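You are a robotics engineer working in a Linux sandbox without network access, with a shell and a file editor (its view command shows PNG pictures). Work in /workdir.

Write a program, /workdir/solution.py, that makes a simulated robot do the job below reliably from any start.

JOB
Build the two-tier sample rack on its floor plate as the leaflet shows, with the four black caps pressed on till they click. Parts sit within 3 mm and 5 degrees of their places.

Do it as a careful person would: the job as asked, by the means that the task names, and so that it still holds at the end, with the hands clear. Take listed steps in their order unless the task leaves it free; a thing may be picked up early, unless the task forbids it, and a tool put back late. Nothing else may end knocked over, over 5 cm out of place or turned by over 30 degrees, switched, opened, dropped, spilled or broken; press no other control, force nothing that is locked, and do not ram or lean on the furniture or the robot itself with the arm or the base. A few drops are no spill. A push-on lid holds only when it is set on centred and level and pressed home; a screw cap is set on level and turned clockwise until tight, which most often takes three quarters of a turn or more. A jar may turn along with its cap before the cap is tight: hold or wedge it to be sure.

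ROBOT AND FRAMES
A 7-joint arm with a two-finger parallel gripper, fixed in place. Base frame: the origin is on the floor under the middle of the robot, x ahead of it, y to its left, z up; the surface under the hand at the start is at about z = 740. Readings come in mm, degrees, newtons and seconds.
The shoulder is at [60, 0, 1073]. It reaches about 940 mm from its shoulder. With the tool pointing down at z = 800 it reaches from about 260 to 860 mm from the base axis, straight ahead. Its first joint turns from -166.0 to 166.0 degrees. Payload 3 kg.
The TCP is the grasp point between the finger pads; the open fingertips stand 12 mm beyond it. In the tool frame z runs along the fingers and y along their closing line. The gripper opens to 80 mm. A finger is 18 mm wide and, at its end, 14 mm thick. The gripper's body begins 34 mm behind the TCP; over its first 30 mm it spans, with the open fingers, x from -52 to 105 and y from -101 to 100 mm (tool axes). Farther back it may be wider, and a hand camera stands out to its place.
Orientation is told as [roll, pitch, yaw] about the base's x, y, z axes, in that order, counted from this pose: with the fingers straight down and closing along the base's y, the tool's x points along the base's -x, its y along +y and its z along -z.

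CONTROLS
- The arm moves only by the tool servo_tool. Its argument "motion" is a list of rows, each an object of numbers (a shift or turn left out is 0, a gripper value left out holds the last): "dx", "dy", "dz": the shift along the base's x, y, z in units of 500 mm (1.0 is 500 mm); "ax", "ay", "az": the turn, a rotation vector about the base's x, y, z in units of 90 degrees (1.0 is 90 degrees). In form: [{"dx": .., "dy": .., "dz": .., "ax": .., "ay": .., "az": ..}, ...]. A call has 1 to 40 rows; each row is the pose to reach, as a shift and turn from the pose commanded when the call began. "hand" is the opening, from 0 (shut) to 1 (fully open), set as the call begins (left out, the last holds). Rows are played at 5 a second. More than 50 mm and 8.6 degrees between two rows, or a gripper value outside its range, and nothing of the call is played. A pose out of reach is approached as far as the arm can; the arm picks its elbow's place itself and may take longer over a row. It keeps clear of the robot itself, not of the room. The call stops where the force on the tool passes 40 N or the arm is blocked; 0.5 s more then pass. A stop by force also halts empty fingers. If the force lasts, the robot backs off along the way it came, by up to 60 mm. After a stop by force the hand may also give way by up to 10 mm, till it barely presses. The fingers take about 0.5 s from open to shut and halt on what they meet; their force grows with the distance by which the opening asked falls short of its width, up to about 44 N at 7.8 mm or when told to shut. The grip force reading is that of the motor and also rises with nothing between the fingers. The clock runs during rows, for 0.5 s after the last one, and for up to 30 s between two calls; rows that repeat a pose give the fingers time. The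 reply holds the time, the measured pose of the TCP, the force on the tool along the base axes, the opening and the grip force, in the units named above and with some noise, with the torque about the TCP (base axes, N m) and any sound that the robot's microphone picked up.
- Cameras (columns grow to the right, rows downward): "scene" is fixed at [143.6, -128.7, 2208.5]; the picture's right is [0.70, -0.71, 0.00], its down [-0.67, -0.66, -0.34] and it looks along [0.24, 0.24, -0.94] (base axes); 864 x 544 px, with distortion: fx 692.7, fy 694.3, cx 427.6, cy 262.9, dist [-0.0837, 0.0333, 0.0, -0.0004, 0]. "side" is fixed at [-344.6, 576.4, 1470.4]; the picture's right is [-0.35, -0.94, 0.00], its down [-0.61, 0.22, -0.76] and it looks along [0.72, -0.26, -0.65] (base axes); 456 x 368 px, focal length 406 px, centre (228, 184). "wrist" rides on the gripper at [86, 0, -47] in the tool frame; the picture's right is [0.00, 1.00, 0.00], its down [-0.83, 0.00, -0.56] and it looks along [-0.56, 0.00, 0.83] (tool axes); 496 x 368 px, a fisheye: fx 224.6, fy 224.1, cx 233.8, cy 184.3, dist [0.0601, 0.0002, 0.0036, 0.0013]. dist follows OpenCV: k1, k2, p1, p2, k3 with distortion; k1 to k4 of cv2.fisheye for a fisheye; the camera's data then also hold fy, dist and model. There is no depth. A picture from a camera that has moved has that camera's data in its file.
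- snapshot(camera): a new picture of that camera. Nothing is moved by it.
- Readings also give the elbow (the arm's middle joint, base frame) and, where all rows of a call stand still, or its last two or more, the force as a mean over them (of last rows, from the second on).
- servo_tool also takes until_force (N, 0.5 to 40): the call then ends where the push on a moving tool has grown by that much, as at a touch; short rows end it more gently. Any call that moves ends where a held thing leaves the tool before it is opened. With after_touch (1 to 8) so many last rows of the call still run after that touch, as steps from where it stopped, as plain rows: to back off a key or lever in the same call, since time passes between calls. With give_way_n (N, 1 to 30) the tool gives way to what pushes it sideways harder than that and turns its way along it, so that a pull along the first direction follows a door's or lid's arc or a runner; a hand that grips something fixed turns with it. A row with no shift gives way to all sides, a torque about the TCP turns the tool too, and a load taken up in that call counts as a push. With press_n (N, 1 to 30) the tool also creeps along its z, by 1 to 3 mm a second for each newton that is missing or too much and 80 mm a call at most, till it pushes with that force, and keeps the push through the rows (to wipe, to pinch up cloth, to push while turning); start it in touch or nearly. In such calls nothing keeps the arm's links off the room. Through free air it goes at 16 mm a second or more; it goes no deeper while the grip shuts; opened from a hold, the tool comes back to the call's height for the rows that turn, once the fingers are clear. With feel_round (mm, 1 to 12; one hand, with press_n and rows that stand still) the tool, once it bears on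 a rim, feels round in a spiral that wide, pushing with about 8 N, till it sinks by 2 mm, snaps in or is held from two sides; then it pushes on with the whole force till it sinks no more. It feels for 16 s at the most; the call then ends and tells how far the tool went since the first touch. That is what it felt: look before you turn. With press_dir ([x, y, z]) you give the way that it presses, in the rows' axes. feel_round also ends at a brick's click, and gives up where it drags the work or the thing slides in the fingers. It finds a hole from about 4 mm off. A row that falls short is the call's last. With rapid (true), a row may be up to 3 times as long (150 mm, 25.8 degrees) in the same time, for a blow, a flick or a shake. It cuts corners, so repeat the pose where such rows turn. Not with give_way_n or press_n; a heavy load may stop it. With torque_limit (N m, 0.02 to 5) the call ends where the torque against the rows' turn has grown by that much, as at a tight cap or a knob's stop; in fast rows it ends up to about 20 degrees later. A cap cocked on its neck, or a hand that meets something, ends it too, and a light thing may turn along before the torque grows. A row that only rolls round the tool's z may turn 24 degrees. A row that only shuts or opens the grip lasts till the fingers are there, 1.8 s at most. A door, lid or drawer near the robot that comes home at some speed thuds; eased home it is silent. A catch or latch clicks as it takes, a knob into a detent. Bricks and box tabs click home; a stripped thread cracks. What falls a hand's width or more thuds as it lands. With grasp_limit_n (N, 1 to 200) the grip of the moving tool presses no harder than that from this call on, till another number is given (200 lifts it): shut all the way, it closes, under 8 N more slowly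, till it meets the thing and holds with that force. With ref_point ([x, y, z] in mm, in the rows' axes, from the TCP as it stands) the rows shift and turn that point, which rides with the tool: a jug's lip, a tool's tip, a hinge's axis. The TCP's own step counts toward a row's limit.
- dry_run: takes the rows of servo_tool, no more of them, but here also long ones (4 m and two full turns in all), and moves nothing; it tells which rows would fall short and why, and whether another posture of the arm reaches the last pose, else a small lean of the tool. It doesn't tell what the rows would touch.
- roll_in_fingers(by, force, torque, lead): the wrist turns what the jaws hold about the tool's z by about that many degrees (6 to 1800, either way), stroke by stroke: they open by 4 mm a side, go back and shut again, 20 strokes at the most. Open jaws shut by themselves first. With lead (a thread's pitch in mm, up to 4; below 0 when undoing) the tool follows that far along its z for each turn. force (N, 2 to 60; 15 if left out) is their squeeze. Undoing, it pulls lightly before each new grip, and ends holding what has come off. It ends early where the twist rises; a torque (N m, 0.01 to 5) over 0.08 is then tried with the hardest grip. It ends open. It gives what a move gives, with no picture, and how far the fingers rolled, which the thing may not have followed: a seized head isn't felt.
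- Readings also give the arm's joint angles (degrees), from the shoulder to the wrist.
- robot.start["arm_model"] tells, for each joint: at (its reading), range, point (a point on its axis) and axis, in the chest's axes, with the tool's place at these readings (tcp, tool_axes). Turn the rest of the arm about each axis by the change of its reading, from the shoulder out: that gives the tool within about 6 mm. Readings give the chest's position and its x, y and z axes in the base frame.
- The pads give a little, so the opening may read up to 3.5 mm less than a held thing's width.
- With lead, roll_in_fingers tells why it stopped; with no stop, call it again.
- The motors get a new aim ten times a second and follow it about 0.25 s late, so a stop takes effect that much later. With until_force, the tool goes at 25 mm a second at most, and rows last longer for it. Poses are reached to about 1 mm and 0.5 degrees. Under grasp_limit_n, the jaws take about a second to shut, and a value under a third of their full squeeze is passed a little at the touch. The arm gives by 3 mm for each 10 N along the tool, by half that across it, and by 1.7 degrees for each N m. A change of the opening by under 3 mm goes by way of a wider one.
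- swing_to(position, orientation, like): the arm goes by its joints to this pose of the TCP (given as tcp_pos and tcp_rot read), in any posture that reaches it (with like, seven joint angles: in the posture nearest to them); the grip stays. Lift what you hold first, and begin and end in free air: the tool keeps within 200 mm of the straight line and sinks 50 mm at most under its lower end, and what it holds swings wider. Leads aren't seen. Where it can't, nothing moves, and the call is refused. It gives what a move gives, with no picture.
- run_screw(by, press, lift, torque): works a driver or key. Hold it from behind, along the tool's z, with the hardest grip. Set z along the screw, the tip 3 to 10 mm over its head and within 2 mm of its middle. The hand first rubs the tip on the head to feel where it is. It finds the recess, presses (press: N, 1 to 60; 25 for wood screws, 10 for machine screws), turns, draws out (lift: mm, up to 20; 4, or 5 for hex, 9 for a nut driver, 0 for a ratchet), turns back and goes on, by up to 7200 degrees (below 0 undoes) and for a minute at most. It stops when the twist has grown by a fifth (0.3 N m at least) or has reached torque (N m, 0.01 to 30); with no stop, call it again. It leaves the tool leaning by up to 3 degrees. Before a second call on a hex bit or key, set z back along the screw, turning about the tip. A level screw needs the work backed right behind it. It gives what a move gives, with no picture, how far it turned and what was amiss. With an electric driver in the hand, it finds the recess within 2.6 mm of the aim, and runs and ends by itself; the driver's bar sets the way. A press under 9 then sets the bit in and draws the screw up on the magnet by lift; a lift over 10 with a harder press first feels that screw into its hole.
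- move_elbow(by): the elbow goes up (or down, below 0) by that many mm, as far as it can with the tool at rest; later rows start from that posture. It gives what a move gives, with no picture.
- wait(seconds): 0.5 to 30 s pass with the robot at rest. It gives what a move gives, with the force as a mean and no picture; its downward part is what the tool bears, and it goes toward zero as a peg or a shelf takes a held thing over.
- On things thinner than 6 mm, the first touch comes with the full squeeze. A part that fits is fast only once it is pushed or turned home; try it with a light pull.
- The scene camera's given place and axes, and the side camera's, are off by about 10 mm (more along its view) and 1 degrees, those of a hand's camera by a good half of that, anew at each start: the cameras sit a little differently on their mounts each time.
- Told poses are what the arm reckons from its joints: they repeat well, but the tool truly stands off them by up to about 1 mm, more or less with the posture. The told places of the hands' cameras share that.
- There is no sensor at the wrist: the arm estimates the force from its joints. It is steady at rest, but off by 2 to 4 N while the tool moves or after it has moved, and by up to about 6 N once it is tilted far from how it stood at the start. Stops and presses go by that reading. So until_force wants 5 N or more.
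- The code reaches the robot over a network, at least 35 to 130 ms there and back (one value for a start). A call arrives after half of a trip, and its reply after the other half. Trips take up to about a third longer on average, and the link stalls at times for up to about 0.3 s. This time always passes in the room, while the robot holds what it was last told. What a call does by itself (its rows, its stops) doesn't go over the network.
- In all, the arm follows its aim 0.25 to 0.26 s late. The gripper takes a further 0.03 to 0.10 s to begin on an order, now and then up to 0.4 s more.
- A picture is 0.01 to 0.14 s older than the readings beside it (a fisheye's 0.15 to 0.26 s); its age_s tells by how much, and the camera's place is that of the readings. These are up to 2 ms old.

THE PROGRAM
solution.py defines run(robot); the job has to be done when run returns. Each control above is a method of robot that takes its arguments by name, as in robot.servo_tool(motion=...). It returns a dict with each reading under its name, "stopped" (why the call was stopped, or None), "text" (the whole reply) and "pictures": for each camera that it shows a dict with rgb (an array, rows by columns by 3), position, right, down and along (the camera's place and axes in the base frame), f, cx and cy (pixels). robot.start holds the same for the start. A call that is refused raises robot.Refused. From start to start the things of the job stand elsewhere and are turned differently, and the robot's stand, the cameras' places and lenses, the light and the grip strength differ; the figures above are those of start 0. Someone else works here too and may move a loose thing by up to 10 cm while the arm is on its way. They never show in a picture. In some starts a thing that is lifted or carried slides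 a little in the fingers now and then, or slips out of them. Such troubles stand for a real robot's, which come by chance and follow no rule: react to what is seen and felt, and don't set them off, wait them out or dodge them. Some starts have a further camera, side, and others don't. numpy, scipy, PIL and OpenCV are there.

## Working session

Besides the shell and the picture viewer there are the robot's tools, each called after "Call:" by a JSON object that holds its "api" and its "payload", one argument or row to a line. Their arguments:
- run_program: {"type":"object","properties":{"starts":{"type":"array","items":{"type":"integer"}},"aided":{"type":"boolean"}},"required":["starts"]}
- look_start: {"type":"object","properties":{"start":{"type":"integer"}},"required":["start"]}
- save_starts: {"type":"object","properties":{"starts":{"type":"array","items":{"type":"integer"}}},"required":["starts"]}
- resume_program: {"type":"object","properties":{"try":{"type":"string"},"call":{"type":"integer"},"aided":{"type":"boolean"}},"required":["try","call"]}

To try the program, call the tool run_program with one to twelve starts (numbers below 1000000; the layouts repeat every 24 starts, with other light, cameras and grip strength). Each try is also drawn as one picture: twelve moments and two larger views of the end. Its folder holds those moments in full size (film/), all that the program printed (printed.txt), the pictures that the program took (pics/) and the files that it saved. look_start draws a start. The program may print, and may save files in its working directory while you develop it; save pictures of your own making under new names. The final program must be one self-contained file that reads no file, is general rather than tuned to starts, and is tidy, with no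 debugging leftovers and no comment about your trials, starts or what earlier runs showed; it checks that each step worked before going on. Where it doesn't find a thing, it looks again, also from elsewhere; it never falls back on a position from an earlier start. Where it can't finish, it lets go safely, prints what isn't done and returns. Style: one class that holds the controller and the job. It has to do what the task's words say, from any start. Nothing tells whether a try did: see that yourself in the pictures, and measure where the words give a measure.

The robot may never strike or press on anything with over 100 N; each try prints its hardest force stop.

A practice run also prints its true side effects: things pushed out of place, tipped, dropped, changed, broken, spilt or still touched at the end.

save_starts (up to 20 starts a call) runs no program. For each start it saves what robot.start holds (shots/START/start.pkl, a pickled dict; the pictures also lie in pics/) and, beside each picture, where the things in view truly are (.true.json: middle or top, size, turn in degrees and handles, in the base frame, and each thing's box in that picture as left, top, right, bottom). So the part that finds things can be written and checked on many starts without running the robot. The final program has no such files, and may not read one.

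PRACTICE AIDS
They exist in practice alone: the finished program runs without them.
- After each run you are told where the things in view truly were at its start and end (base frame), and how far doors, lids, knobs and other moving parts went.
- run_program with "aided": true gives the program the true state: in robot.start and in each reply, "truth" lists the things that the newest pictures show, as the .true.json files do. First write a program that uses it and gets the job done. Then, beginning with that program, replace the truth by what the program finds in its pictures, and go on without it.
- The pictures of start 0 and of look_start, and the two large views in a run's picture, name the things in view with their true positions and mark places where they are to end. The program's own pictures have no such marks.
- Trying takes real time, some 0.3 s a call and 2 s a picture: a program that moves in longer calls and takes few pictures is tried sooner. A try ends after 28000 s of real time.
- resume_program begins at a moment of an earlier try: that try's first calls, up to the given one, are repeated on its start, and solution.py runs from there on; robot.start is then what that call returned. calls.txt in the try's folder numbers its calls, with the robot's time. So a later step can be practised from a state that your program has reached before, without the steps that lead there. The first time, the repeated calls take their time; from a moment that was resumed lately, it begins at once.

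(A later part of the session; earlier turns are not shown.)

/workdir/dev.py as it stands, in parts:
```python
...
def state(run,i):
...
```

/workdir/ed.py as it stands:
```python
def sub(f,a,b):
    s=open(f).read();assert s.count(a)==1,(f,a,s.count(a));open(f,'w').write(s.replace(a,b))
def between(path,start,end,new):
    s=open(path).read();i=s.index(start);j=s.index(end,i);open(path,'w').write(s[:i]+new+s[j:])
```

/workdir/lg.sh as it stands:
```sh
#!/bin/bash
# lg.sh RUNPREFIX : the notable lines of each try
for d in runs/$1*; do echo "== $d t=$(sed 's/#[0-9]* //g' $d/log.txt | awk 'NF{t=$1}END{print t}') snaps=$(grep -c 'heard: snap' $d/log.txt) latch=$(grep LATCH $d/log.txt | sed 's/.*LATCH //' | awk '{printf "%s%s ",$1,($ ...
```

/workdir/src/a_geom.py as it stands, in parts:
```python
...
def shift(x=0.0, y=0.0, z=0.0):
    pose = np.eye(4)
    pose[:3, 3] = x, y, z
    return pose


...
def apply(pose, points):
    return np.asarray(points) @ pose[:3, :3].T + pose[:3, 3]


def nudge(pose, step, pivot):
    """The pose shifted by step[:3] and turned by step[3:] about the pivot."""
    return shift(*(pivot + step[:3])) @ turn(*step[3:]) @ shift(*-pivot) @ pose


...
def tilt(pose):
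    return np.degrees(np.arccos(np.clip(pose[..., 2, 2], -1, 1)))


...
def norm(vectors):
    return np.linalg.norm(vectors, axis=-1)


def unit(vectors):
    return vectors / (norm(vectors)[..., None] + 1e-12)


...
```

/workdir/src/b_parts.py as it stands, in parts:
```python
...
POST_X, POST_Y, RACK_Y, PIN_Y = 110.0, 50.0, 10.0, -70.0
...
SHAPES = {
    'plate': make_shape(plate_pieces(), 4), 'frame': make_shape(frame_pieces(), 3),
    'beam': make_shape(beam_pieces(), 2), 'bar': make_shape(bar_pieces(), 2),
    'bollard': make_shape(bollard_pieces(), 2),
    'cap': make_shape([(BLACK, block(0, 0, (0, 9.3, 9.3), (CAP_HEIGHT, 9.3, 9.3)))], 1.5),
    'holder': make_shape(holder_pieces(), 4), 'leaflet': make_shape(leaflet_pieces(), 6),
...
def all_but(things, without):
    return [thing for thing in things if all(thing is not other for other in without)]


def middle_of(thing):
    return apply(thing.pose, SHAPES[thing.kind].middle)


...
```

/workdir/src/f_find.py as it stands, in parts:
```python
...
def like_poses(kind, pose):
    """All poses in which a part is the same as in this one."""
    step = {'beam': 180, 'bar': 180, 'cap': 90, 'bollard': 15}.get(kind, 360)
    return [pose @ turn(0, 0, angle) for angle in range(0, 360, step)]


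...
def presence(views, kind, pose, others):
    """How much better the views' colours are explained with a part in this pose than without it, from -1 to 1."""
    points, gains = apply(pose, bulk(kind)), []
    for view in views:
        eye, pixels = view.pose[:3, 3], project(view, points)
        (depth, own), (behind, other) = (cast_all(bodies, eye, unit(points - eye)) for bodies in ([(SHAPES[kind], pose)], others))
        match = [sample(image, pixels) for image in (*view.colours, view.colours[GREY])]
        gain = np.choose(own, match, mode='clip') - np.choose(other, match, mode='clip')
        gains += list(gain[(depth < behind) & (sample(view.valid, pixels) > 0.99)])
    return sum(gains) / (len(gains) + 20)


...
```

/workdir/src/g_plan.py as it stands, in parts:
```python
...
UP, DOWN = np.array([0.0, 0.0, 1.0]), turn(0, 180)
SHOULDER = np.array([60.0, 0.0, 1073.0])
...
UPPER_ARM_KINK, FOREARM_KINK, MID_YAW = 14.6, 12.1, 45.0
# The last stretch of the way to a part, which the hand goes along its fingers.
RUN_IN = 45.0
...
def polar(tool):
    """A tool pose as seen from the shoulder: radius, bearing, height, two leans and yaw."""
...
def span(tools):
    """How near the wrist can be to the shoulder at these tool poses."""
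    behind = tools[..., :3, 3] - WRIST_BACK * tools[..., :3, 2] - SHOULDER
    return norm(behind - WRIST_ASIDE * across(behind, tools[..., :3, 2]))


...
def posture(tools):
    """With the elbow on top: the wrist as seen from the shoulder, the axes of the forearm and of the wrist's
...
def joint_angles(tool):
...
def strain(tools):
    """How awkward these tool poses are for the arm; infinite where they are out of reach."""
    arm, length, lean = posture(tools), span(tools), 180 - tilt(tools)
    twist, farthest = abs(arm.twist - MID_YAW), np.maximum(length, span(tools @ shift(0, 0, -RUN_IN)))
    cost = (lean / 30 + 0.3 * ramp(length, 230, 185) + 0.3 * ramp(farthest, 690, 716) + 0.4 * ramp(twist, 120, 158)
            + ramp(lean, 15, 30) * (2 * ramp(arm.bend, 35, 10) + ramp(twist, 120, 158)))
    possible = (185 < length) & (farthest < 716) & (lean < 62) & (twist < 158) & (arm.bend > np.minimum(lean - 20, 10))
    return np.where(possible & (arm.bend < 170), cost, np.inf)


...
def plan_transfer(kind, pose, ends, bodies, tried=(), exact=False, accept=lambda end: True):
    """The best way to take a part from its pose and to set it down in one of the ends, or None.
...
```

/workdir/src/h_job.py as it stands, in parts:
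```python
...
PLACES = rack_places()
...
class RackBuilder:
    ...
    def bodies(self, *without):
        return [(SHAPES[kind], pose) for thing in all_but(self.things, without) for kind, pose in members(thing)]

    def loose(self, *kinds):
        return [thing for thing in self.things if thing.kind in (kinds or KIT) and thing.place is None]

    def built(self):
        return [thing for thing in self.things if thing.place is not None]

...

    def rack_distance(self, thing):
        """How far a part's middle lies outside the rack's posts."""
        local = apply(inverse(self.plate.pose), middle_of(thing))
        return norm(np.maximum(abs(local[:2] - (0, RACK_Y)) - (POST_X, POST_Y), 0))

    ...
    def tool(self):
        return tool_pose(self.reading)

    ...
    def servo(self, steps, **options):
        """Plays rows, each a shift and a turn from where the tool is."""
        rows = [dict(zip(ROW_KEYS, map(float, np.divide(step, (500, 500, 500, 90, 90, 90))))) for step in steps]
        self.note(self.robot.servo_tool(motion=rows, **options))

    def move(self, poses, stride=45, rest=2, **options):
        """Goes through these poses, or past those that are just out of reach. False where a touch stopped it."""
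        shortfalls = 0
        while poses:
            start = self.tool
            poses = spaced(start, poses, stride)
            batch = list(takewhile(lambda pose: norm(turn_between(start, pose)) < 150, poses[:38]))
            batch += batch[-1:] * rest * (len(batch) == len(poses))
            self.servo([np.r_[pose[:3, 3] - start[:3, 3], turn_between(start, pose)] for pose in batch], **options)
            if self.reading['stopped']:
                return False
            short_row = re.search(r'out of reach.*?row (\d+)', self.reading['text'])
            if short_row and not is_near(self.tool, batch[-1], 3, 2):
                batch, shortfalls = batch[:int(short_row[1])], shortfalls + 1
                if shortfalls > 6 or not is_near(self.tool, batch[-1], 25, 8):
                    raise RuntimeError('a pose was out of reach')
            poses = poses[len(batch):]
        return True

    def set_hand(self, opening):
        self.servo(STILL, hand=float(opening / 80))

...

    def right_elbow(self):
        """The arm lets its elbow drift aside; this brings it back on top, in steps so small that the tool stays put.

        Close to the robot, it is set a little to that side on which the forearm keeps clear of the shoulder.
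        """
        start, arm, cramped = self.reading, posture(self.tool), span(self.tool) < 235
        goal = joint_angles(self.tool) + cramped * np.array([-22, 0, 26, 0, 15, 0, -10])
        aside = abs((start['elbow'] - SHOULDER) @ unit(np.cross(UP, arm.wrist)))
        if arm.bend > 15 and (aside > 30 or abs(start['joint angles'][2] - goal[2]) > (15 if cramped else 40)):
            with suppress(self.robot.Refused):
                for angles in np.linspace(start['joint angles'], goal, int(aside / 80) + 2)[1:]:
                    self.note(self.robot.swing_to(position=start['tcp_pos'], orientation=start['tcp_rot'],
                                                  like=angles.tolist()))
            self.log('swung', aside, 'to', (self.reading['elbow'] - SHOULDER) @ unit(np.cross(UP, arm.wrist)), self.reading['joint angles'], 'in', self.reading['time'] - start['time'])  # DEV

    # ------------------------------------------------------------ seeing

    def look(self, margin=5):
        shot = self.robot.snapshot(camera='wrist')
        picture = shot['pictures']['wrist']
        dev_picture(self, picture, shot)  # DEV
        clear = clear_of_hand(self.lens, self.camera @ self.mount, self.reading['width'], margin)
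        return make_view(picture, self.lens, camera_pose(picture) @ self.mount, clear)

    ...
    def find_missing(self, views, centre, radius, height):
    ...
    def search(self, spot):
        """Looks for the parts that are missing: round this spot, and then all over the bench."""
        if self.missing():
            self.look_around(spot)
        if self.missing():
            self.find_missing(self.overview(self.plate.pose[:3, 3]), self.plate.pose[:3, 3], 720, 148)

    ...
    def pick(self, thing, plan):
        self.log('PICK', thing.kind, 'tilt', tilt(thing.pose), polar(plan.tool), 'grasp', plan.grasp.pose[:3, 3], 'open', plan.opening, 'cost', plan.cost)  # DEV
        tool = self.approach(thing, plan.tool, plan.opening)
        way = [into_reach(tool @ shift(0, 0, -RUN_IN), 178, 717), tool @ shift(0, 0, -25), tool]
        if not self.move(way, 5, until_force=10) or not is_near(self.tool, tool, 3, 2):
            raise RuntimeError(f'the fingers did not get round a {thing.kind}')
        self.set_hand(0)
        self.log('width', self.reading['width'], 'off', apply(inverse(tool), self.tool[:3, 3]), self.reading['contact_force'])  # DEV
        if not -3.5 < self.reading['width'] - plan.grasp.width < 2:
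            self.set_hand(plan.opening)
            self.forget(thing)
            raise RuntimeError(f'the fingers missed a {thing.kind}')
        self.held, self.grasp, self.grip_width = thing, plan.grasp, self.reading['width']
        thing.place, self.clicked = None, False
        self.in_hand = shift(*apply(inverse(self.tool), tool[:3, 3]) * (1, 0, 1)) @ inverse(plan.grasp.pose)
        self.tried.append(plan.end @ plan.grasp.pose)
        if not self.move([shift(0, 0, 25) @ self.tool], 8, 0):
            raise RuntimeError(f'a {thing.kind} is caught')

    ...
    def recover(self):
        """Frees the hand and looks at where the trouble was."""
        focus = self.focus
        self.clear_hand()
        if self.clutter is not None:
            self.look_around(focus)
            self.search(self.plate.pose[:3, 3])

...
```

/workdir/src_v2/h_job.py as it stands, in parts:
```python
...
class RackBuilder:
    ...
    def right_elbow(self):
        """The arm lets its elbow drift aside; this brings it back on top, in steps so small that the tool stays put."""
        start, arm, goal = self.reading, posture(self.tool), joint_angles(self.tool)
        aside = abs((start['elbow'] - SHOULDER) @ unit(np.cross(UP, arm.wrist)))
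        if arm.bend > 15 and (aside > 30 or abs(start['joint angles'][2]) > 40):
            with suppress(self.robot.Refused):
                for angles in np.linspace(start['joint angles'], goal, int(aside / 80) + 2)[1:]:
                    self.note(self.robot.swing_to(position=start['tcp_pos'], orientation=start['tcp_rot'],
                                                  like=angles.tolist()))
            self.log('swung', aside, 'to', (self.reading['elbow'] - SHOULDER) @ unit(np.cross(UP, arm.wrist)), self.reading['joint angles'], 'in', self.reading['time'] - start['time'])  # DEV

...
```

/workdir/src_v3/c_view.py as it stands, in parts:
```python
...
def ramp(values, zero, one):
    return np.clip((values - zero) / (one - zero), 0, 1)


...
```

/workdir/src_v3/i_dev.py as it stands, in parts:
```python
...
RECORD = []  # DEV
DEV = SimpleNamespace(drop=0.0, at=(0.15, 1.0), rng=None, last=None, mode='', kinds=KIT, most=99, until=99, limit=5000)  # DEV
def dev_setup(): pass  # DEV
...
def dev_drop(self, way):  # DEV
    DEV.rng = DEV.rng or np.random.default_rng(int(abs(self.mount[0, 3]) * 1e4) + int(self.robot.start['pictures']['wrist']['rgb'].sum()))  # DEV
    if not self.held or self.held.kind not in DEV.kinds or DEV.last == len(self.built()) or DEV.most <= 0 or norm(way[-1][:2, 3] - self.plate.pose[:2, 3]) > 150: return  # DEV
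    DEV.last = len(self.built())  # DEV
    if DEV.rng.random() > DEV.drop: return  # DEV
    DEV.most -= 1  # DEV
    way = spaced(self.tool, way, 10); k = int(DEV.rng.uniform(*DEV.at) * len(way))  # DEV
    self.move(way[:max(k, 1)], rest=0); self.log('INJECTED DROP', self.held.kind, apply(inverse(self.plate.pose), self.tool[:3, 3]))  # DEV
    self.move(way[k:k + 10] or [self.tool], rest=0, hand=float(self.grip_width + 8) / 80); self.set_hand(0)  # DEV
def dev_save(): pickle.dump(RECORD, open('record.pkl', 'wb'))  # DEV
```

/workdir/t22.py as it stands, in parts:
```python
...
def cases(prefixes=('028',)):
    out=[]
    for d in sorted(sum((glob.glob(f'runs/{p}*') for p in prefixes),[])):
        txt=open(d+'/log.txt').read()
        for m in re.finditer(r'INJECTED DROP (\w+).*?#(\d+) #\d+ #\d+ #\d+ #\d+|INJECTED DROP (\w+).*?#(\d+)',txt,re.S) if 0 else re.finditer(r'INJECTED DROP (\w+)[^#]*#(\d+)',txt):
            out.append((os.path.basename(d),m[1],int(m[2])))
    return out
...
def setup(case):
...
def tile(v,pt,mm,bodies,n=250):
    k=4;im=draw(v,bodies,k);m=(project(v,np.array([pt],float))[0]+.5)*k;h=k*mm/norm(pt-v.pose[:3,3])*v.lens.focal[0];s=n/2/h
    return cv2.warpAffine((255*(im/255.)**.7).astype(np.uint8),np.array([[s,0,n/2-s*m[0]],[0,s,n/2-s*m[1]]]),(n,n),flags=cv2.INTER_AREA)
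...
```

Call:
{"api": "resume_program", "payload": {
  "try": "027_start10",
  "call": 342
}}

```text
start 10: the program ran to its end; ended at 838 s after 47 calls; force stops 0; side effects: none; picture: runs/029_start10/film.png
truly, at the start (base frame, mm): rack floor plate middle [493.0, -195.0, 756.0], turned -92.0 degrees; end frame middle [442.0, 83.0, 808.0], turned -93.0 degrees; end frame middle [625.0, 113.0, 800.0], turned 18.0 degrees; rack beam middle [332.0, -52.0, 751.0], turned -84.0 degrees; rack beam middle [380.0, -278.0, 751.0], turned -91.0 degrees; deck bar middle [641.0, -264.0, 748.0], turned -13.0 degrees; deck bar middle [603.0, -594.0, 748.0], turned -52.0 degrees; deck bar middle [429.0, -517.0, 748.0], turned -95.0 degrees; end frame middle [447.0, 317.0, 800.0], turned 106.0 degrees; end frame middle [479.0, 197.0, 815.0], turned -113.0 degrees; rack beam middle [276.0, 20.0, 751.0], turned -96.0 degrees; rack beam middle [264.0, -282.0, 751.0], turned -83.0 degrees; deck bar middle [398.0, -442.0, 748.0], turned -91.0 degrees; deck bar middle [455.0, -651.0, 748.0], turned 165.0 degrees; deck bar middle [467.0, -395.0, 748.0], turned 95.0 degrees; guard bollard middle [255.0, 239.0, 763.0], turned 9.0 degrees
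truly, at the end (base frame, mm): rack floor plate middle [493.0, -195.0, 756.0], turned -92.0 degrees; end frame middle [500.0, -299.0, 811.0], turned 88.0 degrees; end frame middle [507.0, -92.0, 811.0], turned -92.0 degrees; rack beam middle [553.0, -198.0, 830.0], turned -92.0 degrees; rack beam middle [380.0, -278.0, 751.0], turned -91.0 degrees; deck bar middle [506.0, -138.0, 831.0], turned 89.0 degrees; deck bar middle [591.0, -574.0, 748.0], turned -52.0 degrees; deck bar middle [502.0, -253.0, 831.0], turned -92.0 degrees; end frame middle [501.0, -299.0, 911.0], turned 89.0 degrees; end frame middle [507.0, -93.0, 911.0], turned -92.0 degrees; rack beam middle [276.0, 20.0, 751.0], turned -96.0 degrees; rack beam middle [454.0, -195.0, 830.0], turned -92.0 degrees; deck bar middle [504.0, -195.0, 831.0], turned -92.0 degrees; deck bar middle [455.0, -651.0, 748.0], turned 165.0 degrees; deck bar middle [718.0, 188.0, 748.0], turned 150.0 degrees; guard bollard middle [427.0, -83.0, 774.0], turned -50.0 degrees
```

```bash
cd /workdir && grep -v "row 1 (row 1" $(ls -d runs/* | tail -1)/log.txt | cut -c1-200
```

```text
 781 hover None [284.4, 15.8, 835.0] 222.95 [1.1, -8.0, 17.6, 171.2, -27.2, 25.3, -40.0] 12.9
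 784 over [253.3, 15.8, 835.3] 191.8 [63.4, -17.4, -53.1, 173.6, -55.1, 35.1, -21.7] -81.05
 785   >> out of reach, approached as far as the arm can: row 2 (row 2: the arm would meet the robot's body; short by 4.0 mm and 0.0 degrees) [301.2, 67.1, 830.9] 30.4
 790 FAIL [250.5, 15.5, 830.9] 189.68 [66.6, -17.4, -57.4, 173.7, -57.7, 35.0, -20.0] -85.32
 797 hover 1 [284.4, 15.7, 834.7] 223.02 [-12.4, -9.1, 32.9, 171.6, -21.2, 24.2, -44.2] 27.91
 800 over [253.0, 15.8, 835.3] 191.4 [61.8, -17.0, -51.2, 173.8, -54.3, 34.7, -21.7] -76.39
 801   >> out of reach, approached as far as the arm can: row 3 (row 3: the arm would meet the robot's body; short by 7.0 mm and 0.0 degrees) [300.6, 66.8, 829.2] 30.4
 806 FAIL [249.7, 15.5, 829.2] 188.97 [66.3, -16.6, -57.1, 173.8, -57.6, 34.2, -19.5] -81.98
 813 hover 1.8 [284.4, 15.9, 834.5] 221.36 [-29.6, -12.6, 54.8, 172.4, -7.3, 22.3, -53.2] 60.71
 816 over [253.0, 15.8, 835.4] 192.31 [60.3, -16.6, -49.6, 173.8, -53.0, 34.3, -22.7] -73.13
 817   >> out of reach, approached as far as the arm can: row 3 (row 3: the arm would meet the robot's body; short by 6.0 mm and 0.0 degrees) [300.3, 65.8, 828.4] 30.4
 822 FAIL [249.1, 15.3, 828.4] 189.15 [66.4, -16.4, -57.4, 173.8, -57.4, 34.0, -19.9] -81.17
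 827 hover -1 [284.3, 15.8, 834.6] 222.93 [40.5, -7.9, -25.1, 170.1, -38.6, 28.4, -32.3] -22.6
 830 over [253.3, 15.8, 835.1] 192.46 [62.4, -17.0, -52.0, 173.7, -54.1, 34.8, -22.0] -77.61
 831   >> out of reach, approached as far as the arm can: row 2 (row 2: the arm would meet the robot's body; short by 3.0 mm and 0.0 degrees) [300.9, 66.8, 829.8] 30.4
 836 FAIL [250.0, 15.5, 829.8] 189.7 [66.8, -17.0, -57.6, 173.7, -57.5, 34.6, -19.9] -84.9
```

```bash
cd /workdir; grep -n "19[05]\|178\|185\|235" src/[gh]*.py | cut -c1-170; python3 - <<'E'
from ed import *
f='src/g_plan.py'
between(f,"    arm, length, lean = posture(tools)","    return np.where(possible",'''    arm, lean = posture(tools), 180 - tilt(tools)
    spans = np.array([span(tools @ shift(0, 0, -back)) for back in (0, 25, RUN_IN)])
    twist, nearest, farthest = abs(arm.twist - MID_YAW), spans[:2].min(0), spans.max(0)
    cost = (lean / 30 + 0.3 * ramp(nearest, 230, NEAREST) + 0.3 * ramp(farthest, 690, 716) + 0.4 * ramp(twist, 120, 158)
            + ramp(lean, 15, 30) * (2 * ramp(arm.bend, 35, 10) + ramp(twist, 120, 158)))
    possible = (NEAREST < nearest) & (farthest < 716) & (lean < 62) & (twist < 158) & (arm.bend > np.minimum(lean - 20, 10))
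''')
sub(f,'''# The last stretch''','''# How near the wrist can come to the shoulder.
NEAREST = 196.0
# The last stretch''')
f='src/h_job.py'
s=open(f).read().replace(', 190)',', NEAREST)').replace('178, 717','NEAREST, 717');open(f,'w').write(s)
between(f,"        \"\"\"The arm lets its elbow drift","            with suppress(self.robot.Refused):\n                for angles",'''        """The arm lets its elbow drift aside; this brings it back on top, in steps so small that the tool stays put."""
        start, arm, goal = self.reading, posture(self.tool), joint_angles(self.tool)
        aside = abs((start['elbow'] - SHOULDER) @ unit(np.cross(UP, arm.wrist)))
        if arm.bend > 15 and span(self.tool) > 215 and (aside > 30 or abs(start['joint angles'][2]) > 40):
''')
E
cat > t26.py <<'E'
from dev import *
for run in ('027_start23','027_start10','027_start20','016_start7','028_start19'):
    b=state(run,17)
    for t in b.loose():
        r=norm((middle_of(t)-SHOULDER)[:2])
        if r<265:
            o=[]
            for n,(k,p) in enumerate(PLACES):
                if k==t.kind:
                    B=b.bodies(t,*b.loose('frame'))+[(SHAPES[kk],b.plate.pose@pp) for kk,pp in PLACES[:n]]
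                    pl=plan_transfer(k,t.pose,like_poses(k,b.plate.pose@p),B,exact=True);o.append(pl and (round(float(pl.cost),1),polar(pl.tool)[[0,3,4,5]].round().astype(int).tolist(),int(pl.grasp.pose[0,3])))
            print(run,t.kind,round(r),o)
E
python3 t26.py
```

```text
src/g_plan.py:71:    cost = (lean / 30 + 0.3 * ramp(length, 230, 185) + 0.3 * ramp(farthest, 690, 716) + 0.4 * ramp(twist, 120, 158)
src/g_plan.py:73:    possible = (185 < length) & (farthest < 716) & (lean < 62) & (twist < 158) & (arm.bend > np.minimum(lean - 20, 10))
src/g_plan.py:135:    poses += [shift(0, 0, length) @ tool for length in (10, 25, 45, 70, 100, 140, 190) if tilt(tool) < 175]
src/h_job.py:181:        start, arm, cramped = self.reading, posture(self.tool), span(self.tool) < 235
src/h_job.py:236:        views += self.look_at(middle, [(90, 56, 290), (165, 75, 270), (80, 80, 235), (0, 50, 280), (0, 82, 230),
src/h_job.py:343:        on_part, over = inverse(thing.pose) @ tool, into_reach(tool @ shift(0, 0, -HOVER), 190)
src/h_job.py:360:        way = [into_reach(tool @ shift(0, 0, -RUN_IN), 178, 717), tool @ shift(0, 0, -25), tool]
src/h_job.py:409:        self.move([self.tool @ shift(0, 0, -30), into_reach(self.tool @ shift(0, 0, -70), 190)], 15)
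src/h_job.py:752:                self.move([into_reach(self.tool @ shift(0, 0, -40), 190)], 10, 0)
027_start23 beam 249 [(1.1, [268, 0, 0, 115], 60), (1.1, [268, 0, 0, 115], 60), (1.1, [268, 0, 0, 115], 60), (1.1, [268, 0, 0, 115], 60)]
027_start23 beam 193 [None, None, None, None]
027_start10 beam 217 [(3.8, [218, -29, 6, 78], 4), (3.8, [218, -29, 6, 78], 2), (3.7, [218, -29, 6, 78], 2), (3.7, [218, -29, 6, 78], 2)]
027_start10 cap 242 [(1.5, [242, -1, 15, 5], 0), (1.5, [242, -1, 15, 5], 0), (1.5, [242, -1, 15, 5], 0), (1.5, [242, -1, 15, 5], 0)]
027_start20 beam 222 [(3.0, [216, -29, 9, 72], 17), (3.0, [216, -29, 9, 72], 17), (3.0, [216, -29, 9, 72], 17), (3.0, [216, -29, 9, 72], 17)]
016_start7 beam 219 [(4.4, [222, 30, 5, -80], -23), (4.4, [222, 30, 5, -80], 23), (4.4, [222, 30, 5, -80], -23), (4.4, [222, 30, 5, -80], 23)]
```

```bash
cd /workdir; cp src_v3/g_plan.py src/g_plan.py; python3 - <<'E'
from ed import *
f='src/h_job.py';old=open('src_v3/h_job.py').read()
s=open(f).read().replace('NEAREST, 717','178, 717').replace(', NEAREST)',', 190)');open(f,'w').write(s)
between(f,'    def right_elbow','    # ------------------------------------------------------------ seeing',old[old.index('    def right_elbow'):old.index('    # ------------------------------------------------------------ seeing')])
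sub(f,'''                    raise RuntimeError('a pose was out of reach')''','''                    self.tried += self.tried[-1:]
                    raise RuntimeError('a pose was out of reach')''')
sub(f,'''    def rack_distance(self''','''    def rack_middle(self):
        return apply(self.plate.pose, (0, RACK_Y, 10 * len(self.built())))

    def rack_distance(self''')
sub(f,"            self.search(self.plate.pose[:3, 3])","            self.search(self.rack_middle())")
E
export OMP_NUM_THREADS=1; (python3 t22.py cap even > v/e.txt 2>&1 & python3 t22.py cap odd > v/o.txt 2>&1; wait); cat v/e.txt v/o.txt; python3 - <<'E'
from t22 import *
b,V,spot,t,R=setup(cases()[43]);old=list(b.things);b.find_missing(V,spot,300,280)
for f in all_but(b.things,old): print(f.pose[:3,3]);cv2.imwrite('v/a.png',np.hstack([tile(v,middle_of(f),90,[(SHAPES['bar'],f.pose)]) for v in V]))
E
```

```text
3 MISS 13 cap 73 true None err -1.0 None 38s []
6 ?    13 cap 91 true None err -1.0 tilt 0 q 0.73 p 0.61 48s [0.73]
7 MISS 13 cap 97 true None err -1.0 None 66s [0.53, 0.54, 0.53, 0.54, 0.54, 0.54, 0.56, 0.54, 0.54, 0.54, 0.56, 0.54, 0.54, 0.54, 0.53]
8 ?    13 cap 103 true None err -1.0 tilt 0 q 0.76 p 0.95 8s [0.76]
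11 ?    14 cap 62 true None err -1.0 tilt 90 q 0.73 p 0.80 12s [0.68]
15 ?    14 cap 86 true None err -1.0 tilt 0 q 0.91 p 0.94 33s [0.91]
27 ?    17 cap 96 true None err -1.0 tilt 0 q 0.69 p 0.91 10s [0.69]
29 ?    17 cap 108 true None err -1.0 tilt 0 q 0.68 p 0.76 14s [0.7]
30 MISS 17 cap 114 true None err -1.0 None 40s []
31 ?    17 cap 120 true None err -1.0 tilt 90 q 0.67 p 0.44 15s [0.89, 0.64]
42 ?    21 cap 41 true None err -1.0 tilt 0 q 0.73 p 0.73 10s [0.75]
47 ?    21 cap 77 true None err -1.0 tilt 0 q 0.63 p 0.81 9s [0.64]
[ 921.69 -332.4   756.  ]
```

View /workdir/v/a.png

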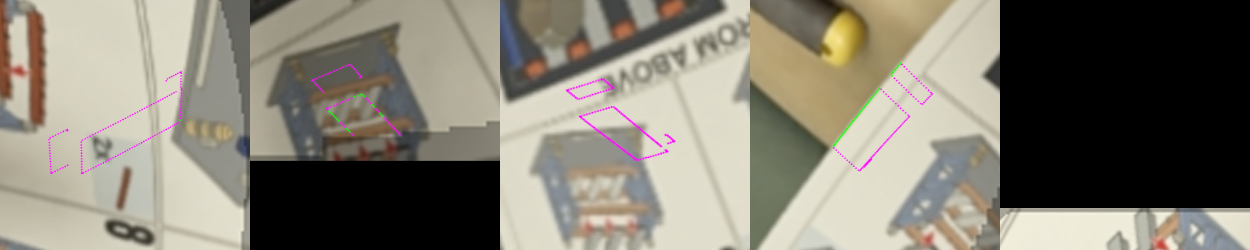

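```bash
cd /workdir && python3 - <<'E'
from ed import *
sub('src/f_find.py','(len(gains) + 20)','(len(gains) + 120)')
sub('src/i_dev.py','''    self.move(way[k:k + 10] or [self.tool], rest=0, hand=float(self.grip_width + 8) / 80); self.set_hand(0)  # DEV
''','''    leans = [nudge(self.tool, np.r_[0, 0, 65, unit(DEV.rng.normal(size=2)) * DEV.lean, 0], self.tool[:3, 3]) for _ in range(30)]  # DEV
    self.move([shift(0, 0, 65) @ self.tool] + [p for p in leans if strain(p) < 2.2][:1], rest=0)  # DEV
    self.servo([(0, 0, 0, 0, 0, 0)] * 2, hand=float(self.grip_width + 25) / 80); self.set_hand(0)  # DEV
''')
sub('src/i_dev.py','drop=0.0,','drop=0.0, lean=45,')
E
rm -rf src_v4; cp -r src src_v4; ./build.sh dev 'DEV.drop=0.3; DEV.at=(0.2,0.6); DEV.limit=3500; DEV.most=6'
```

```text
2023 solution.py
```

Call:
{"api": "run_program", "payload": {
  "starts": [0,1,2,3,6,8],
  "aided": true
}}

```text
start 0: the program ran to its end; ended at 4079 s after 1540 calls; force stops 0; side effects: sr frame2 on the floor; sr frame0 was dropped, not set down; sr bar0 was dropped, not set down; sr bar2 was dropped, not set down; sr guard0 was dropped, not set down; sr frame2 was dropped, not set down; picture: runs/030_start0/film.png
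truly, at the start (base frame, mm): rack floor plate middle [526.0, 314.0, 756.0], turned -51.0 degrees; end frame middle [389.0, 481.0, 815.0], turned -45.0 degrees; end frame middle [345.0, 525.0, 815.0], turned -45.0 degrees; rack beam middle [341.0, 284.0, 751.0], turned -35.0 degrees; rack beam middle [507.0, 115.0, 751.0], turned -35.0 degrees; deck bar middle [779.0, 253.0, 748.0], turned 76.0 degrees; deck bar middle [746.0, 133.0, 748.0], turned -128.0 degrees; deck bar middle [693.0, -84.0, 748.0], turned -28.0 degrees; end frame middle [156.0, 388.0, 800.0], turned 56.0 degrees; end frame middle [354.0, 649.0, 808.0], turned 126.0 degrees; rack beam middle [312.0, 241.0, 751.0], turned -44.0 degrees; rack beam middle [484.0, 33.0, 751.0], turned -47.0 degrees; deck bar middle [737.0, -168.0, 748.0], turned -31.0 degrees; deck bar middle [668.0, 32.0, 748.0], turned 172.0 degrees; deck bar middle [874.0, 0.0, 748.0], turned -176.0 degrees; guard bollard middle [546.0, 475.0, 763.0], turned -49.0 degrees
truly, at the end (base frame, mm): rack floor plate middle [526.0, 314.0, 756.0], turned -51.0 degrees; end frame middle [599.0, 240.0, 811.0], turned 129.0 degrees; end frame middle [468.0, 402.0, 811.0], turned -51.0 degrees; rack beam middle [189.0, 700.0, 751.0], turned 0.0 degrees; rack beam middle [507.0, 115.0, 751.0], turned -35.0 degrees; deck bar middle [750.0, 7.0, 748.0], turned 0.0 degrees; deck bar middle [535.0, 322.0, 831.0], turned -51.0 degrees; deck bar middle [571.0, 277.0, 831.0], turned -51.0 degrees; end frame middle [106.0, -290.0, 14.0], turned -178.0 degrees; end frame middle [468.0, 402.0, 911.0], turned -51.0 degrees; rack beam middle [496.0, 289.0, 830.0], turned -51.0 degrees; rack beam middle [573.0, 352.0, 830.0], turned -51.0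 degrees; deck bar middle [737.0, -168.0, 748.0], turned -31.0 degrees; deck bar middle [499.0, 367.0, 831.0], turned 129.0 degrees; deck bar middle [825.0, -79.0, 748.0], turned -175.0 degrees; guard bollard middle [402.0, 356.0, 774.0], turned -122.0 degrees
Setback: a bollard slipped out of the fingers.
Setback: a bollard seems to be upside down.
Setback: a frame slipped out of the fingers.
Setback: a beam slipped out of the fingers.
Setback: a bar slipped out of the fingers.
Setback: a bar slipped out of the fingers.
Setback: a frame slipped out of the fingers.
Setback: no further frame is to be found.
Setback: no further frame is to be found.
Setback: no further frame is to be found.
Setback: no further frame is to be found.
Not done: 1 x frame, 2 x beam, 3 x bar, 4 x cap

start 1: the program ran to its end; ended at 3008 s after 1483 calls; force stops 0; side effects: sr bar0 was dropped, not set down; sr frame1 was dropped, not set down; sr bar3 was dropped, not set down; sr frame2 was dropped, not set down; sr beam2 was dropped, not set down; picture: runs/030_start1/film.png
truly, at the start (base frame, mm): rack floor plate middle [382.0, 453.0, 756.0], turned -45.0 degrees; end frame middle [445.0, 566.0, 800.0], turned 44.0 degrees; end frame middle [272.0, 711.0, 808.0], turned 151.0 degrees; rack beam middle [145.0, 524.0, 751.0], turned -43.0 degrees; rack beam middle [362.0, 251.0, 751.0], turned -42.0 degrees; deck bar middle [535.0, 244.0, 748.0], turned 165.0 degrees; deck bar middle [645.0, 176.0, 748.0], turned -34.0 degrees; deck bar middle [487.0, 310.0, 748.0], turned -45.0 degrees; end frame middle [231.0, 571.0, 808.0], turned 134.0 degrees; end frame middle [112.0, 739.0, 815.0], turned -41.0 degrees; rack beam middle [129.0, 401.0, 751.0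], turned 154.0 degrees; rack beam middle [300.0, 259.0, 751.0], turned -44.0 degrees; deck bar middle [771.0, 153.0, 748.0], turned -2.0 degrees; deck bar middle [438.0, 107.0, 748.0], turned 44.0 degrees; deck bar middle [684.0, 34.0, 748.0], turned -83.0 degrees; guard bollard middle [-99.0, 701.0, 763.0], turned 166.0 degrees
truly, at the end (base frame, mm): rack floor plate middle [382.0, 453.0, 756.0], turned -45.0 degrees; end frame middle [316.0, 533.0, 811.0], turned -45.0 degrees; end frame middle [463.0, 387.0, 811.0], turned 135.0 degrees; rack beam middle [425.0, 495.0, 830.0], turned -45.0 degrees; rack beam middle [425.0, 496.0, 930.0], turned 135.0 degrees; deck bar middle [390.0, 461.0, 831.0], turned 135.0 degrees; deck bar middle [349.0, 501.0, 931.0], turned -45.0 degrees; deck bar middle [349.0, 501.0, 831.0], turned -46.0 degrees; end frame middle [462.0, 387.0, 911.0], turned 135.0 degrees; end frame middle [316.0, 533.0, 911.0], turned -45.0 degrees; rack beam middle [354.0, 425.0, 930.0], turned -45.0 degrees; rack beam middle [354.0, 425.0, 830.0], turned -45.0 degrees; deck bar middle [431.0, 420.0, 931.0], turned -45.0 degrees; deck bar middle [431.0, 419.0, 831.0], turned -45.0 degrees; deck bar middle [390.0, 460.0, 931.0], turned -45.0 degrees; guard bollard middle [255.0, 481.0, 774.0], turned 123.0 degrees
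Setback: a frame slipped out of the fingers.
Setback: a frame slipped out of the fingers.
Setback: a beam slipped out of the fingers.
Setback: a bar slipped out of the fingers.
Setback: a frame slipped out of the fingers.
Setback: a frame slipped out of the fingers.
Setback: a beam slipped out of the fingers.
Setback: a bar slipped out of the fingers.
The rack is built.

start 2: the program ran to its end; ended at 1641 s after 781 calls; force stops 0; side effects: sr bar5 was dropped, not set down; sr bar4 was dropped, not set down; sr beam0 was dropped, not set down; sr bar1 was dropped, not set down; sr frame0 was dropped, not set down; picture: runs/030_start2/film.png
truly, at the start (base frame, mm): rack floor plate middle [417.0, 384.0, 756.0], turned -50.0 degrees; end frame middle [318.0, 702.0, 800.0], turned 51.0 degrees; end frame middle [493.0, 538.0, 800.0], turned -142.0 degrees; rack beam middle [245.0, 370.0, 751.0], turned -38.0 degrees; rack beam middle [423.0, 207.0, 751.0], turned -44.0 degrees; deck bar middle [683.0, 313.0, 748.0], turned 66.0 degrees; deck bar middle [571.0, 194.0, 748.0], turned 94.0 degrees; deck bar middle [635.0, 89.0, 748.0], turned 68.0 degrees; end frame middle [134.0, 715.0, 800.0], turned 139.0 degrees; end frame middle [245.0, 632.0, 815.0], turned -78.0 degrees; rack beam middle [174.0, 339.0, 751.0], turned -39.0 degrees; rack beam middle [369.0, 164.0, 751.0], turned -24.0 degrees; deck bar middle [821.0, 119.0, 748.0], turned -83.0 degrees; deck bar middle [571.0, -1.0, 748.0], turned 155.0 degrees; deck bar middle [766.0, 183.0, 748.0], turned 141.0 degrees; guard bollard middle [246.0, 767.0, 763.0], turned 62.0 degrees
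truly, at the end (base frame, mm): rack floor plate middle [417.0, 384.0, 756.0], turned -50.0 degrees; end frame middle [491.0, 313.0, 811.0], turned 130.0 degrees; end frame middle [358.0, 470.0, 811.0], turned -50.0 degrees; rack beam middle [386.0, 361.0, 930.0], turned -50.0 degrees; rack beam middle [462.0, 425.0, 930.0], turned 130.0 degrees; deck bar middle [388.0, 436.0, 831.0], turned 130.0 degrees; deck bar middle [425.0, 392.0, 831.0], turned 131.0 degrees; deck bar middle [425.0, 392.0, 931.0], turned 131.0 degrees; end frame middle [491.0, 313.0, 911.0], turned 131.0 degrees; end frame middle [358.0, 471.0, 911.0], turned -50.0 degrees; rack beam middle [387.0, 359.0, 830.0], turned -50.0 degrees; rack beam middle [463.0, 424.0, 830.0], turned -50.0 degrees; deck bar middle [462.0, 349.0, 831.0], turned -49.0 degrees; deck bar middle [462.0, 349.0, 931.0], turned -49.0 degrees; deck bar middle [386.0, 438.0, 931.0], turned 130.0 degrees; guard bollard middle [435.0, 256.0, 774.0], turned -27.0 degrees
Setback: a frame slipped out of the fingers.
Setback: a frame slipped out of the fingers.
Setback: a bar slipped out of the fingers.
Setback: a beam slipped out of the fingers.
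Setback: a bar slipped out of the fingers.
Setback: a bar slipped out of the fingers.
Setback: a bar slipped out of the fingers.
The rack is built.

start 3: the program ran to its end; ended at 1610 s after 816 calls; force stops 0; side effects: none; picture: runs/030_start3/film.png
truly, at the start (base frame, mm): rack floor plate middle [601.0, -109.0, 756.0], turned -94.0 degrees; end frame middle [368.0, 183.0, 800.0], turned -80.0 degrees; end frame middle [614.0, 164.0, 815.0], turned -95.0 degrees; rack beam middle [412.0, 13.0, 751.0], turned 67.0 degrees; rack beam middle [332.0, -382.0, 751.0], turned 101.0 degrees; deck bar middle [457.0, -480.0, 748.0], turned 174.0 degrees; deck bar middle [607.0, -431.0, 748.0], turned -63.0 degrees; deck bar middle [662.0, -333.0, 748.0], turned -108.0 degrees; end frame middle [642.0, 237.0, 815.0], turned -127.0 degrees; end frame middle [580.0, 386.0, 800.0], turned 129.0 degrees; rack beam middle [306.0, 19.0, 751.0], turned -101.0 degrees; rack beam middle [445.0, -240.0, 751.0], turned -103.0 degrees; deck bar middle [464.0, -384.0, 748.0], turned -83.0 degrees; deck bar middle [359.0, -531.0, 748.0], turned -114.0 degrees; deck bar middle [589.0, -551.0, 748.0], turned -88.0 degrees; guard bollard middle [440.0, 293.0, 763.0], turned -134.0 degrees
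truly, at the end (base frame, mm): rack floor plate middle [601.0, -109.0, 756.0], turned -94.0 degrees; end frame middle [603.0, -213.0, 811.0], turned 86.0 degrees; end frame middle [619.0, -7.0, 811.0], turned -94.0 degrees; rack beam middle [562.0, -106.0, 830.0], turned 86.0 degrees; rack beam middle [662.0, -113.0, 930.0], turned 86.0 degrees; deck bar middle [612.0, -109.0, 931.0], turned -94.0 degrees; deck bar middle [616.0, -52.0, 831.0], turned -94.0 degrees; deck bar middle [611.0, -110.0, 831.0], turned -94.0 degrees; end frame middle [619.0, -7.0, 911.0], turned -94.0 degrees; end frame middle [604.0, -213.0, 911.0], turned 86.0 degrees; rack beam middle [562.0, -106.0, 930.0], turned -94.0 degrees; rack beam middle [661.0, -113.0, 830.0], turned -95.0 degrees; deck bar middle [607.0, -168.0, 831.0], turned -94.0 degrees; deck bar middle [617.0, -52.0, 931.0], turned -94.0 degrees; deck bar middle [608.0, -168.0, 931.0], turned 86.0 degrees; guard bollard middle [540.0, 6.0, 774.0], turned -160.0 degrees
Setback: a bollard slipped out of the fingers.
Setback: a bar slipped out of the fingers.
Setback: a bar slipped out of the fingers.
Setback: a beam slipped out of the fingers.
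Setback: a beam slipped out of the fingers.
Setback: a beam slipped out of the fingers.
Setback: a bar slipped out of the fingers.
Setback: a bar slipped out of the fingers.
The rack is built.

start 6: the program ran to its end; ended at 1173 s after 587 calls; force stops 0; side effects: none; picture: runs/030_start6/film.png
truly, at the start (base frame, mm): rack floor plate middle [512.0, 299.0, 756.0], turned -49.0 degrees; end frame middle [421.0, 472.0, 815.0], turned -45.0 degrees; end frame middle [388.0, 561.0, 811.0], turned -42.0 degrees; rack beam middle [291.0, 250.0, 751.0], turned -46.0 degrees; rack beam middle [513.0, -3.0, 751.0], turned -43.0 degrees; deck bar middle [763.0, 229.0, 748.0], turned -16.0 degrees; deck bar middle [870.0, -106.0, 748.0], turned -125.0 degrees; deck bar middle [830.0, 191.0, 748.0], turned -53.0 degrees; end frame middle [332.0, 562.0, 816.0], turned -44.0 degrees; end frame middle [292.0, 689.0, 800.0], turned -71.0 degrees; rack beam middle [344.0, 136.0, 751.0], turned 135.0 degrees; rack beam middle [484.0, 131.0, 751.0], turned -49.0 degrees; deck bar middle [892.0, 26.0, 748.0], turned -110.0 degrees; deck bar middle [731.0, 100.0, 748.0], turned -99.0 degrees; deck bar middle [704.0, -45.0, 748.0], turned -7.0 degrees; guard bollard middle [214.0, 371.0, 763.0], turned 126.0 degrees
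truly, at the end (base frame, mm): rack floor plate middle [512.0, 299.0, 756.0], turned -49.0 degrees; end frame middle [451.0, 384.0, 811.0], turned -49.0 degrees; end frame middle [588.0, 229.0, 811.0], turned 132.0 degrees; rack beam middle [557.0, 339.0, 830.0], turned -49.0 degrees; rack beam middle [557.0, 340.0, 930.0], turned -48.0 degrees; deck bar middle [558.0, 264.0, 831.0], turned -48.0 degrees; deck bar middle [481.0, 350.0, 931.0], turned -48.0 degrees; deck bar middle [519.0, 307.0, 931.0], turned -48.0 degrees; end frame middle [450.0, 384.0, 911.0], turned -48.0 degrees; end frame middle [588.0, 229.0, 911.0], turned 131.0 degrees; rack beam middle [482.0, 274.0, 830.0], turned 131.0 degrees; rack beam middle [483.0, 273.0, 930.0], turned -48.0 degrees; deck bar middle [559.0, 265.0, 931.0], turned -48.0 degrees; deck bar middle [520.0, 307.0, 831.0], turned -48.0 degrees; deck bar middle [481.0, 350.0, 831.0], turned -48.0 degrees; guard bollard middle [386.0, 336.0, 774.0], turned 100.0 degrees
Setback: a bar slipped out of the fingers.
The rack is built.

start 8: the program ran to its end; ended at 920 s after 315 calls; force stops 0; side effects: none; picture: runs/030_start8/film.png
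truly, at the start (base frame, mm): rack floor plate middle [563.0, -186.0, 756.0], turned 90.0 degrees; end frame middle [538.0, -3.0, 815.0], turned 93.0 degrees; end frame middle [565.0, 77.0, 815.0], turned -90.0 degrees; rack beam middle [404.0, -96.0, 751.0], turned -75.0 degrees; rack beam middle [331.0, -612.0, 751.0], turned 69.0 degrees; deck bar middle [679.0, -455.0, 748.0], turned 105.0 degrees; deck bar middle [619.0, -392.0, 748.0], turned -94.0 degrees; deck bar middle [691.0, -575.0, 748.0], turned 69.0 degrees; end frame middle [405.0, 188.0, 800.0], turned 163.0 degrees; end frame middle [499.0, 258.0, 808.0], turned 43.0 degrees; rack beam middle [331.0, -180.0, 751.0], turned 90.0 degrees; rack beam middle [419.0, -398.0, 751.0], turned -26.0 degrees; deck bar middle [480.0, -506.0, 748.0], turned -84.0 degrees; deck bar middle [452.0, -559.0, 748.0], turned -89.0 degrees; deck bar middle [556.0, -624.0, 748.0], turned 83.0 degrees; guard bollard middle [688.0, 5.0, 763.0], turned -166.0 degrees
truly, at the end (base frame, mm): rack floor plate middle [563.0, -186.0, 756.0], turned 90.0 degrees; end frame middle [536.0, -2.0, 815.0], turned 94.0 degrees; end frame middle [565.0, 77.0, 815.0], turned -90.0 degrees; rack beam middle [404.0, -96.0, 751.0], turned -75.0 degrees; rack beam middle [331.0, -612.0, 751.0], turned 69.0 degrees; deck bar middle [679.0, -455.0, 748.0], turned 105.0 degrees; deck bar middle [619.0, -392.0, 748.0], turned -94.0 degrees; deck bar middle [691.0, -575.0, 748.0], turned 69.0 degrees; end frame middle [405.0, 188.0, 800.0], turned 163.0 degrees; end frame middle [499.0, 258.0, 808.0], turned 43.0 degrees; rack beam middle [331.0, -180.0, 751.0], turned 90.0 degrees; rack beam middle [419.0, -398.0, 751.0], turned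 -26.0 degrees; deck bar middle [480.0, -506.0, 748.0], turned -84.0 degrees; deck bar middle [452.0, -559.0, 748.0], turned -89.0 degrees; deck bar middle [556.0, -624.0, 748.0], turned 83.0 degrees; guard bollard middle [592.0, -34.0, 750.0], turned 89.0 degrees
Setback: a bollard slipped out of the fingers.
Setback: a bollard slipped out of the fingers.
Setback: no bollard can be got at.
Setback: no bollard can be got at.
Setback: no bollard can be got at.
Setback: no bollard can be got at.
Setback: no bollard can be got at.
Setback: no bollard can be got at.
Setback: no bollard can be got at.
Setback: no bollard can be got at.
Setback: no bollard can be got at.
Setback: no bollard can be got at.
Setback: no bollard can be got at.
Setback: no bollard can be got at.
Setback: no bollard can be got at.
Setback: no bollard can be got at.
Not done: 1 x bollard, 4 x frame, 4 x beam, 6 x bar, 4 x cap
```

```bash
cd /workdir; N=0 ./lg.sh 030; grep -c INJECT runs/030*/log.txt; grep -h BUG -A12 runs/030*/log.txt | head -40
```

```text
== runs/030_start0 t=4074 snaps=0 latch=0.9 0.0 1.2  Not done: 1 x frame, 2 x beam, 3 x bar, 4 x cap
== runs/030_start1 t=3008 snaps=4 latch=1.3 0.2 1.4  The rack is built.
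== runs/030_start2 t=1641 snaps=4 latch=0.1 1.1 -0.2  The rack is built.
== runs/030_start3 t=1610 snaps=4 latch=0.0 1.3 0.0  The rack is built.
== runs/030_start6 t=1173 snaps=4 latch=0.1 0.9 1.3  The rack is built.
== runs/030_start8 t=895 snaps=0 latch= Not done: 1 x bollard, 4 x frame, 4 x beam, 6 x bar, 4 x cap
runs/030_start0/log.txt:6
runs/030_start1/log.txt:6
runs/030_start2/log.txt:5
runs/030_start3/log.txt:4
runs/030_start6/log.txt:1
runs/030_start8/log.txt:2
```

```bash
cd /workdir && N=40 W=110 ./lg.sh 030_start0 | grep -v "missing\|slipped"; N=24 W=110 ./lg.sh 030_start8 | grep -v "slipped";  N=70 W=110 ./lg.sh 030_start1 | grep -v "slipped"
```

```text
== runs/030_start0 t=4074 snaps=0 latch=0.9 0.0 1.2  Not done: 1 x frame, 2 x beam, 3 x bar, 4 x cap
  58 DRAG bar [823, 0.5, 772, -0.2, -20, 149] [-25, 0.0, 0.0]
 133 found bar [873, -78, 740] 0.0 rack 414
 133 DRAG bar [826, -5.0, 772, -0.2, -20, 149] [-50, 0.0, 0.0]
 219 INJECTED DROP bollard [-113, 75, 183]
 245 found bollard [452, 506, 750] 90 rack 67
 245 aside bollard None [109, 617, 740] 0.0
 339 felt [-1.9, 0.5, 19] [-1.1, 2.4, 6.6]
 364 felt [-1.9, 1.0, 18] [1.0, 1.0, 5.6]
 366 TROUBLE a bollard seems to be upside down 
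 423 aside bollard None [65, 597, 750] 90
 487 aside bollard None [109, 618, 740] 0.0
 622 aside frame None [99, 570, 740] 0.0
 796 INJECTED DROP frame [-204, 0.4, 238]
 819 found frame [406, 371, 778] 94 rack 0.0
 819 aside frame None [746, 32, 740] 0.0
 937 INJECTED DROP beam [-77, -100, 161]
 966 found beam [429, 231, 746] 90 rack 74
 966 aside beam None [189, 698, 740] 0.0
1013 aside beam None [291, 308, 746] 90
1064 aside beam None [759, 20, 839] 90
1121 aside beam None [301, 314, 740] 0.0
1245 INJECTED DROP bar [137, 121, 162]
1270 found bar [747, 297, 756] 180 rack 110
1270 aside bar None [749, 18, 796] 90
1325 found bar [749, 6.8, 740] 0.0 rack 269
1407 INJECTED DROP bar [242, -24, 142]
#153 1431 found bar [626, 128, 740] 0.0 rack 97
1431 aside bar None [670, -37, 740] 0.0
1508 INJECTED DROP frame [-284, -240, 223]
== runs/030_start8 t=895 snaps=0 latch= Not done: 1 x bollard, 4 x frame, 4 x beam, 6 x bar, 4 x cap
  99 INJECTED DROP bollard [-84, 153, 94]
 125 found bollard [439, -354, 750] 90 rack 80
 125 aside bollard None [394, -458, 750] 90
 191 aside bollard None [659, 325, 740] 0.0
 291 INJECTED DROP bollard [162, -109, 184]
 319 found bollard [615, -34, 750] 90 rack 41
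 319 TROUBLE no bollard can be got at 
 364 found bollard [615, -34, 750] 90 rack 41
 364 TROUBLE no bollard can be got at 
 410 found bollard [615, -34, 750] 90 rack 41
 410 TROUBLE no bollard can be got at 
 451 found bollard [615, -34, 750] 90 rack 41
 451 TROUBLE no bollard can be got at 
 493 found bollard [615, -34, 750] 90 rack 41
 493 TROUBLE no bollard can be got at 
 541 found bollard [615, -34, 750] 90 rack 41
 541 TROUBLE no bollard can be got at 
 586 found bollard [615, -34, 750] 90 rack 41
 586 TROUBLE no bollard can be got at 
 631 found bollard [615, -34, 750] 90 rack 41
 631 TROUBLE no bollard can be got at 
 679 found bollard [615, -34, 750] 90 rack 41
== runs/030_start1 t=3008 snaps=4 latch=1.3 0.2 1.4  The rack is built.
  55 missing {'bollard': 1, 'cap': 1}
#20  101 found bollard [96, 831, 740] 0.0 rack 358
 101 found cap [68, 791, 740] 0.0 rack 350
 161 aside frame None [653, 332, 740] 0.0
 255 aside frame None [-43, 694, 740] 0.0
 278 aside frame None [557, 80, 740] 0.0
 463 aside bar None [653, -42, 740] 0.0
 512 INJECTED DROP frame [345, -100, 196]
 535 found frame [520, 180, 766] 91 rack 129
 535 missing {'bar': 1}
 583 found bar [546, 239, 740] 0.0 rack 158
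 583 aside bar None [701, 133, 740] 0.0
 640 aside frame None [511, 49, 749] 79
 703 found beam [374, 224, 740] 0.0 rack 135
 703 aside frame None [511, 49, 749] 79
 749 aside frame None [511, 49, 749] 79
 791 aside frame None [511, 49, 749] 79
 835 aside frame None [511, 49, 749] 79
 878 aside frame None [511, 49, 749] 79
 919 aside frame None [511, 49, 749] 79
 964 aside frame None [511, 49, 749] 79
1006 aside frame None [511, 49, 749] 79
1048 aside frame None [511, 49, 749] 79
1092 aside frame None [511, 49, 749] 79
1134 aside frame None [511, 49, 749] 79
1176 aside frame None [511, 49, 749] 79
1221 aside frame None [511, 49, 749] 79
1263 aside frame None [511, 49, 749] 79
1305 aside frame None [511, 49, 749] 79
1349 aside frame None [511, 49, 749] 79
1391 aside frame None [511, 49, 749] 79
1433 aside frame None [511, 49, 749] 79
1477 aside frame None [511, 49, 749] 79
1519 aside frame None [511, 49, 749] 79
1561 aside frame None [511, 49, 749] 79
1605 aside frame None [511, 49, 749] 79
1647 aside frame None [511, 49, 749] 79
1689 aside frame None [511, 49, 749] 79
#243 1725 found frame [496, 50, 749] 78 rack 275
1725 aside frame None [569, 43, 740] 0.0
1834 INJECTED DROP beam [-134, -166, 123]
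1860 found beam [121, 460, 746] 90 rack 150
1860 found cap [81, 561, 740] 0.0 rack 202
1860 aside beam None [531, 107, 839] 90
1920 aside beam None [541, 101, 740] 0.0
1994 INJECTED DROP bar [269, -36, 128]
#277 2019 found bar [538, 274, 740] 0.0 rack 128
2112 aside cap None [652, -41, 740] 0.0
2192 INJECTED DROP frame [-241, 3.2, 250]
2215 found frame [218, 610, 782] 93 rack 57
2215 aside frame None [653, 385, 748] 90
2312 aside frame None [586, 283, 740] 0.0
#319 2386 found frame [566, 301, 749] 78 rack 162
2386 aside frame None [589, 270, 740] 0.0
2501 INJECTED DROP beam [258, -64, 117]
#334 2526 found beam [546, 151, 746] 90 rack 234
2526 aside beam None [665, 340, 839] 90
2588 aside beam None [659, 350, 839] 90
2635 aside beam None [509, 180, 740] 0.0
2766 INJECTED DROP bar [297, 78, 177]
#366 2795 found bar [660, 309, 740] 0.0 rack 191
```

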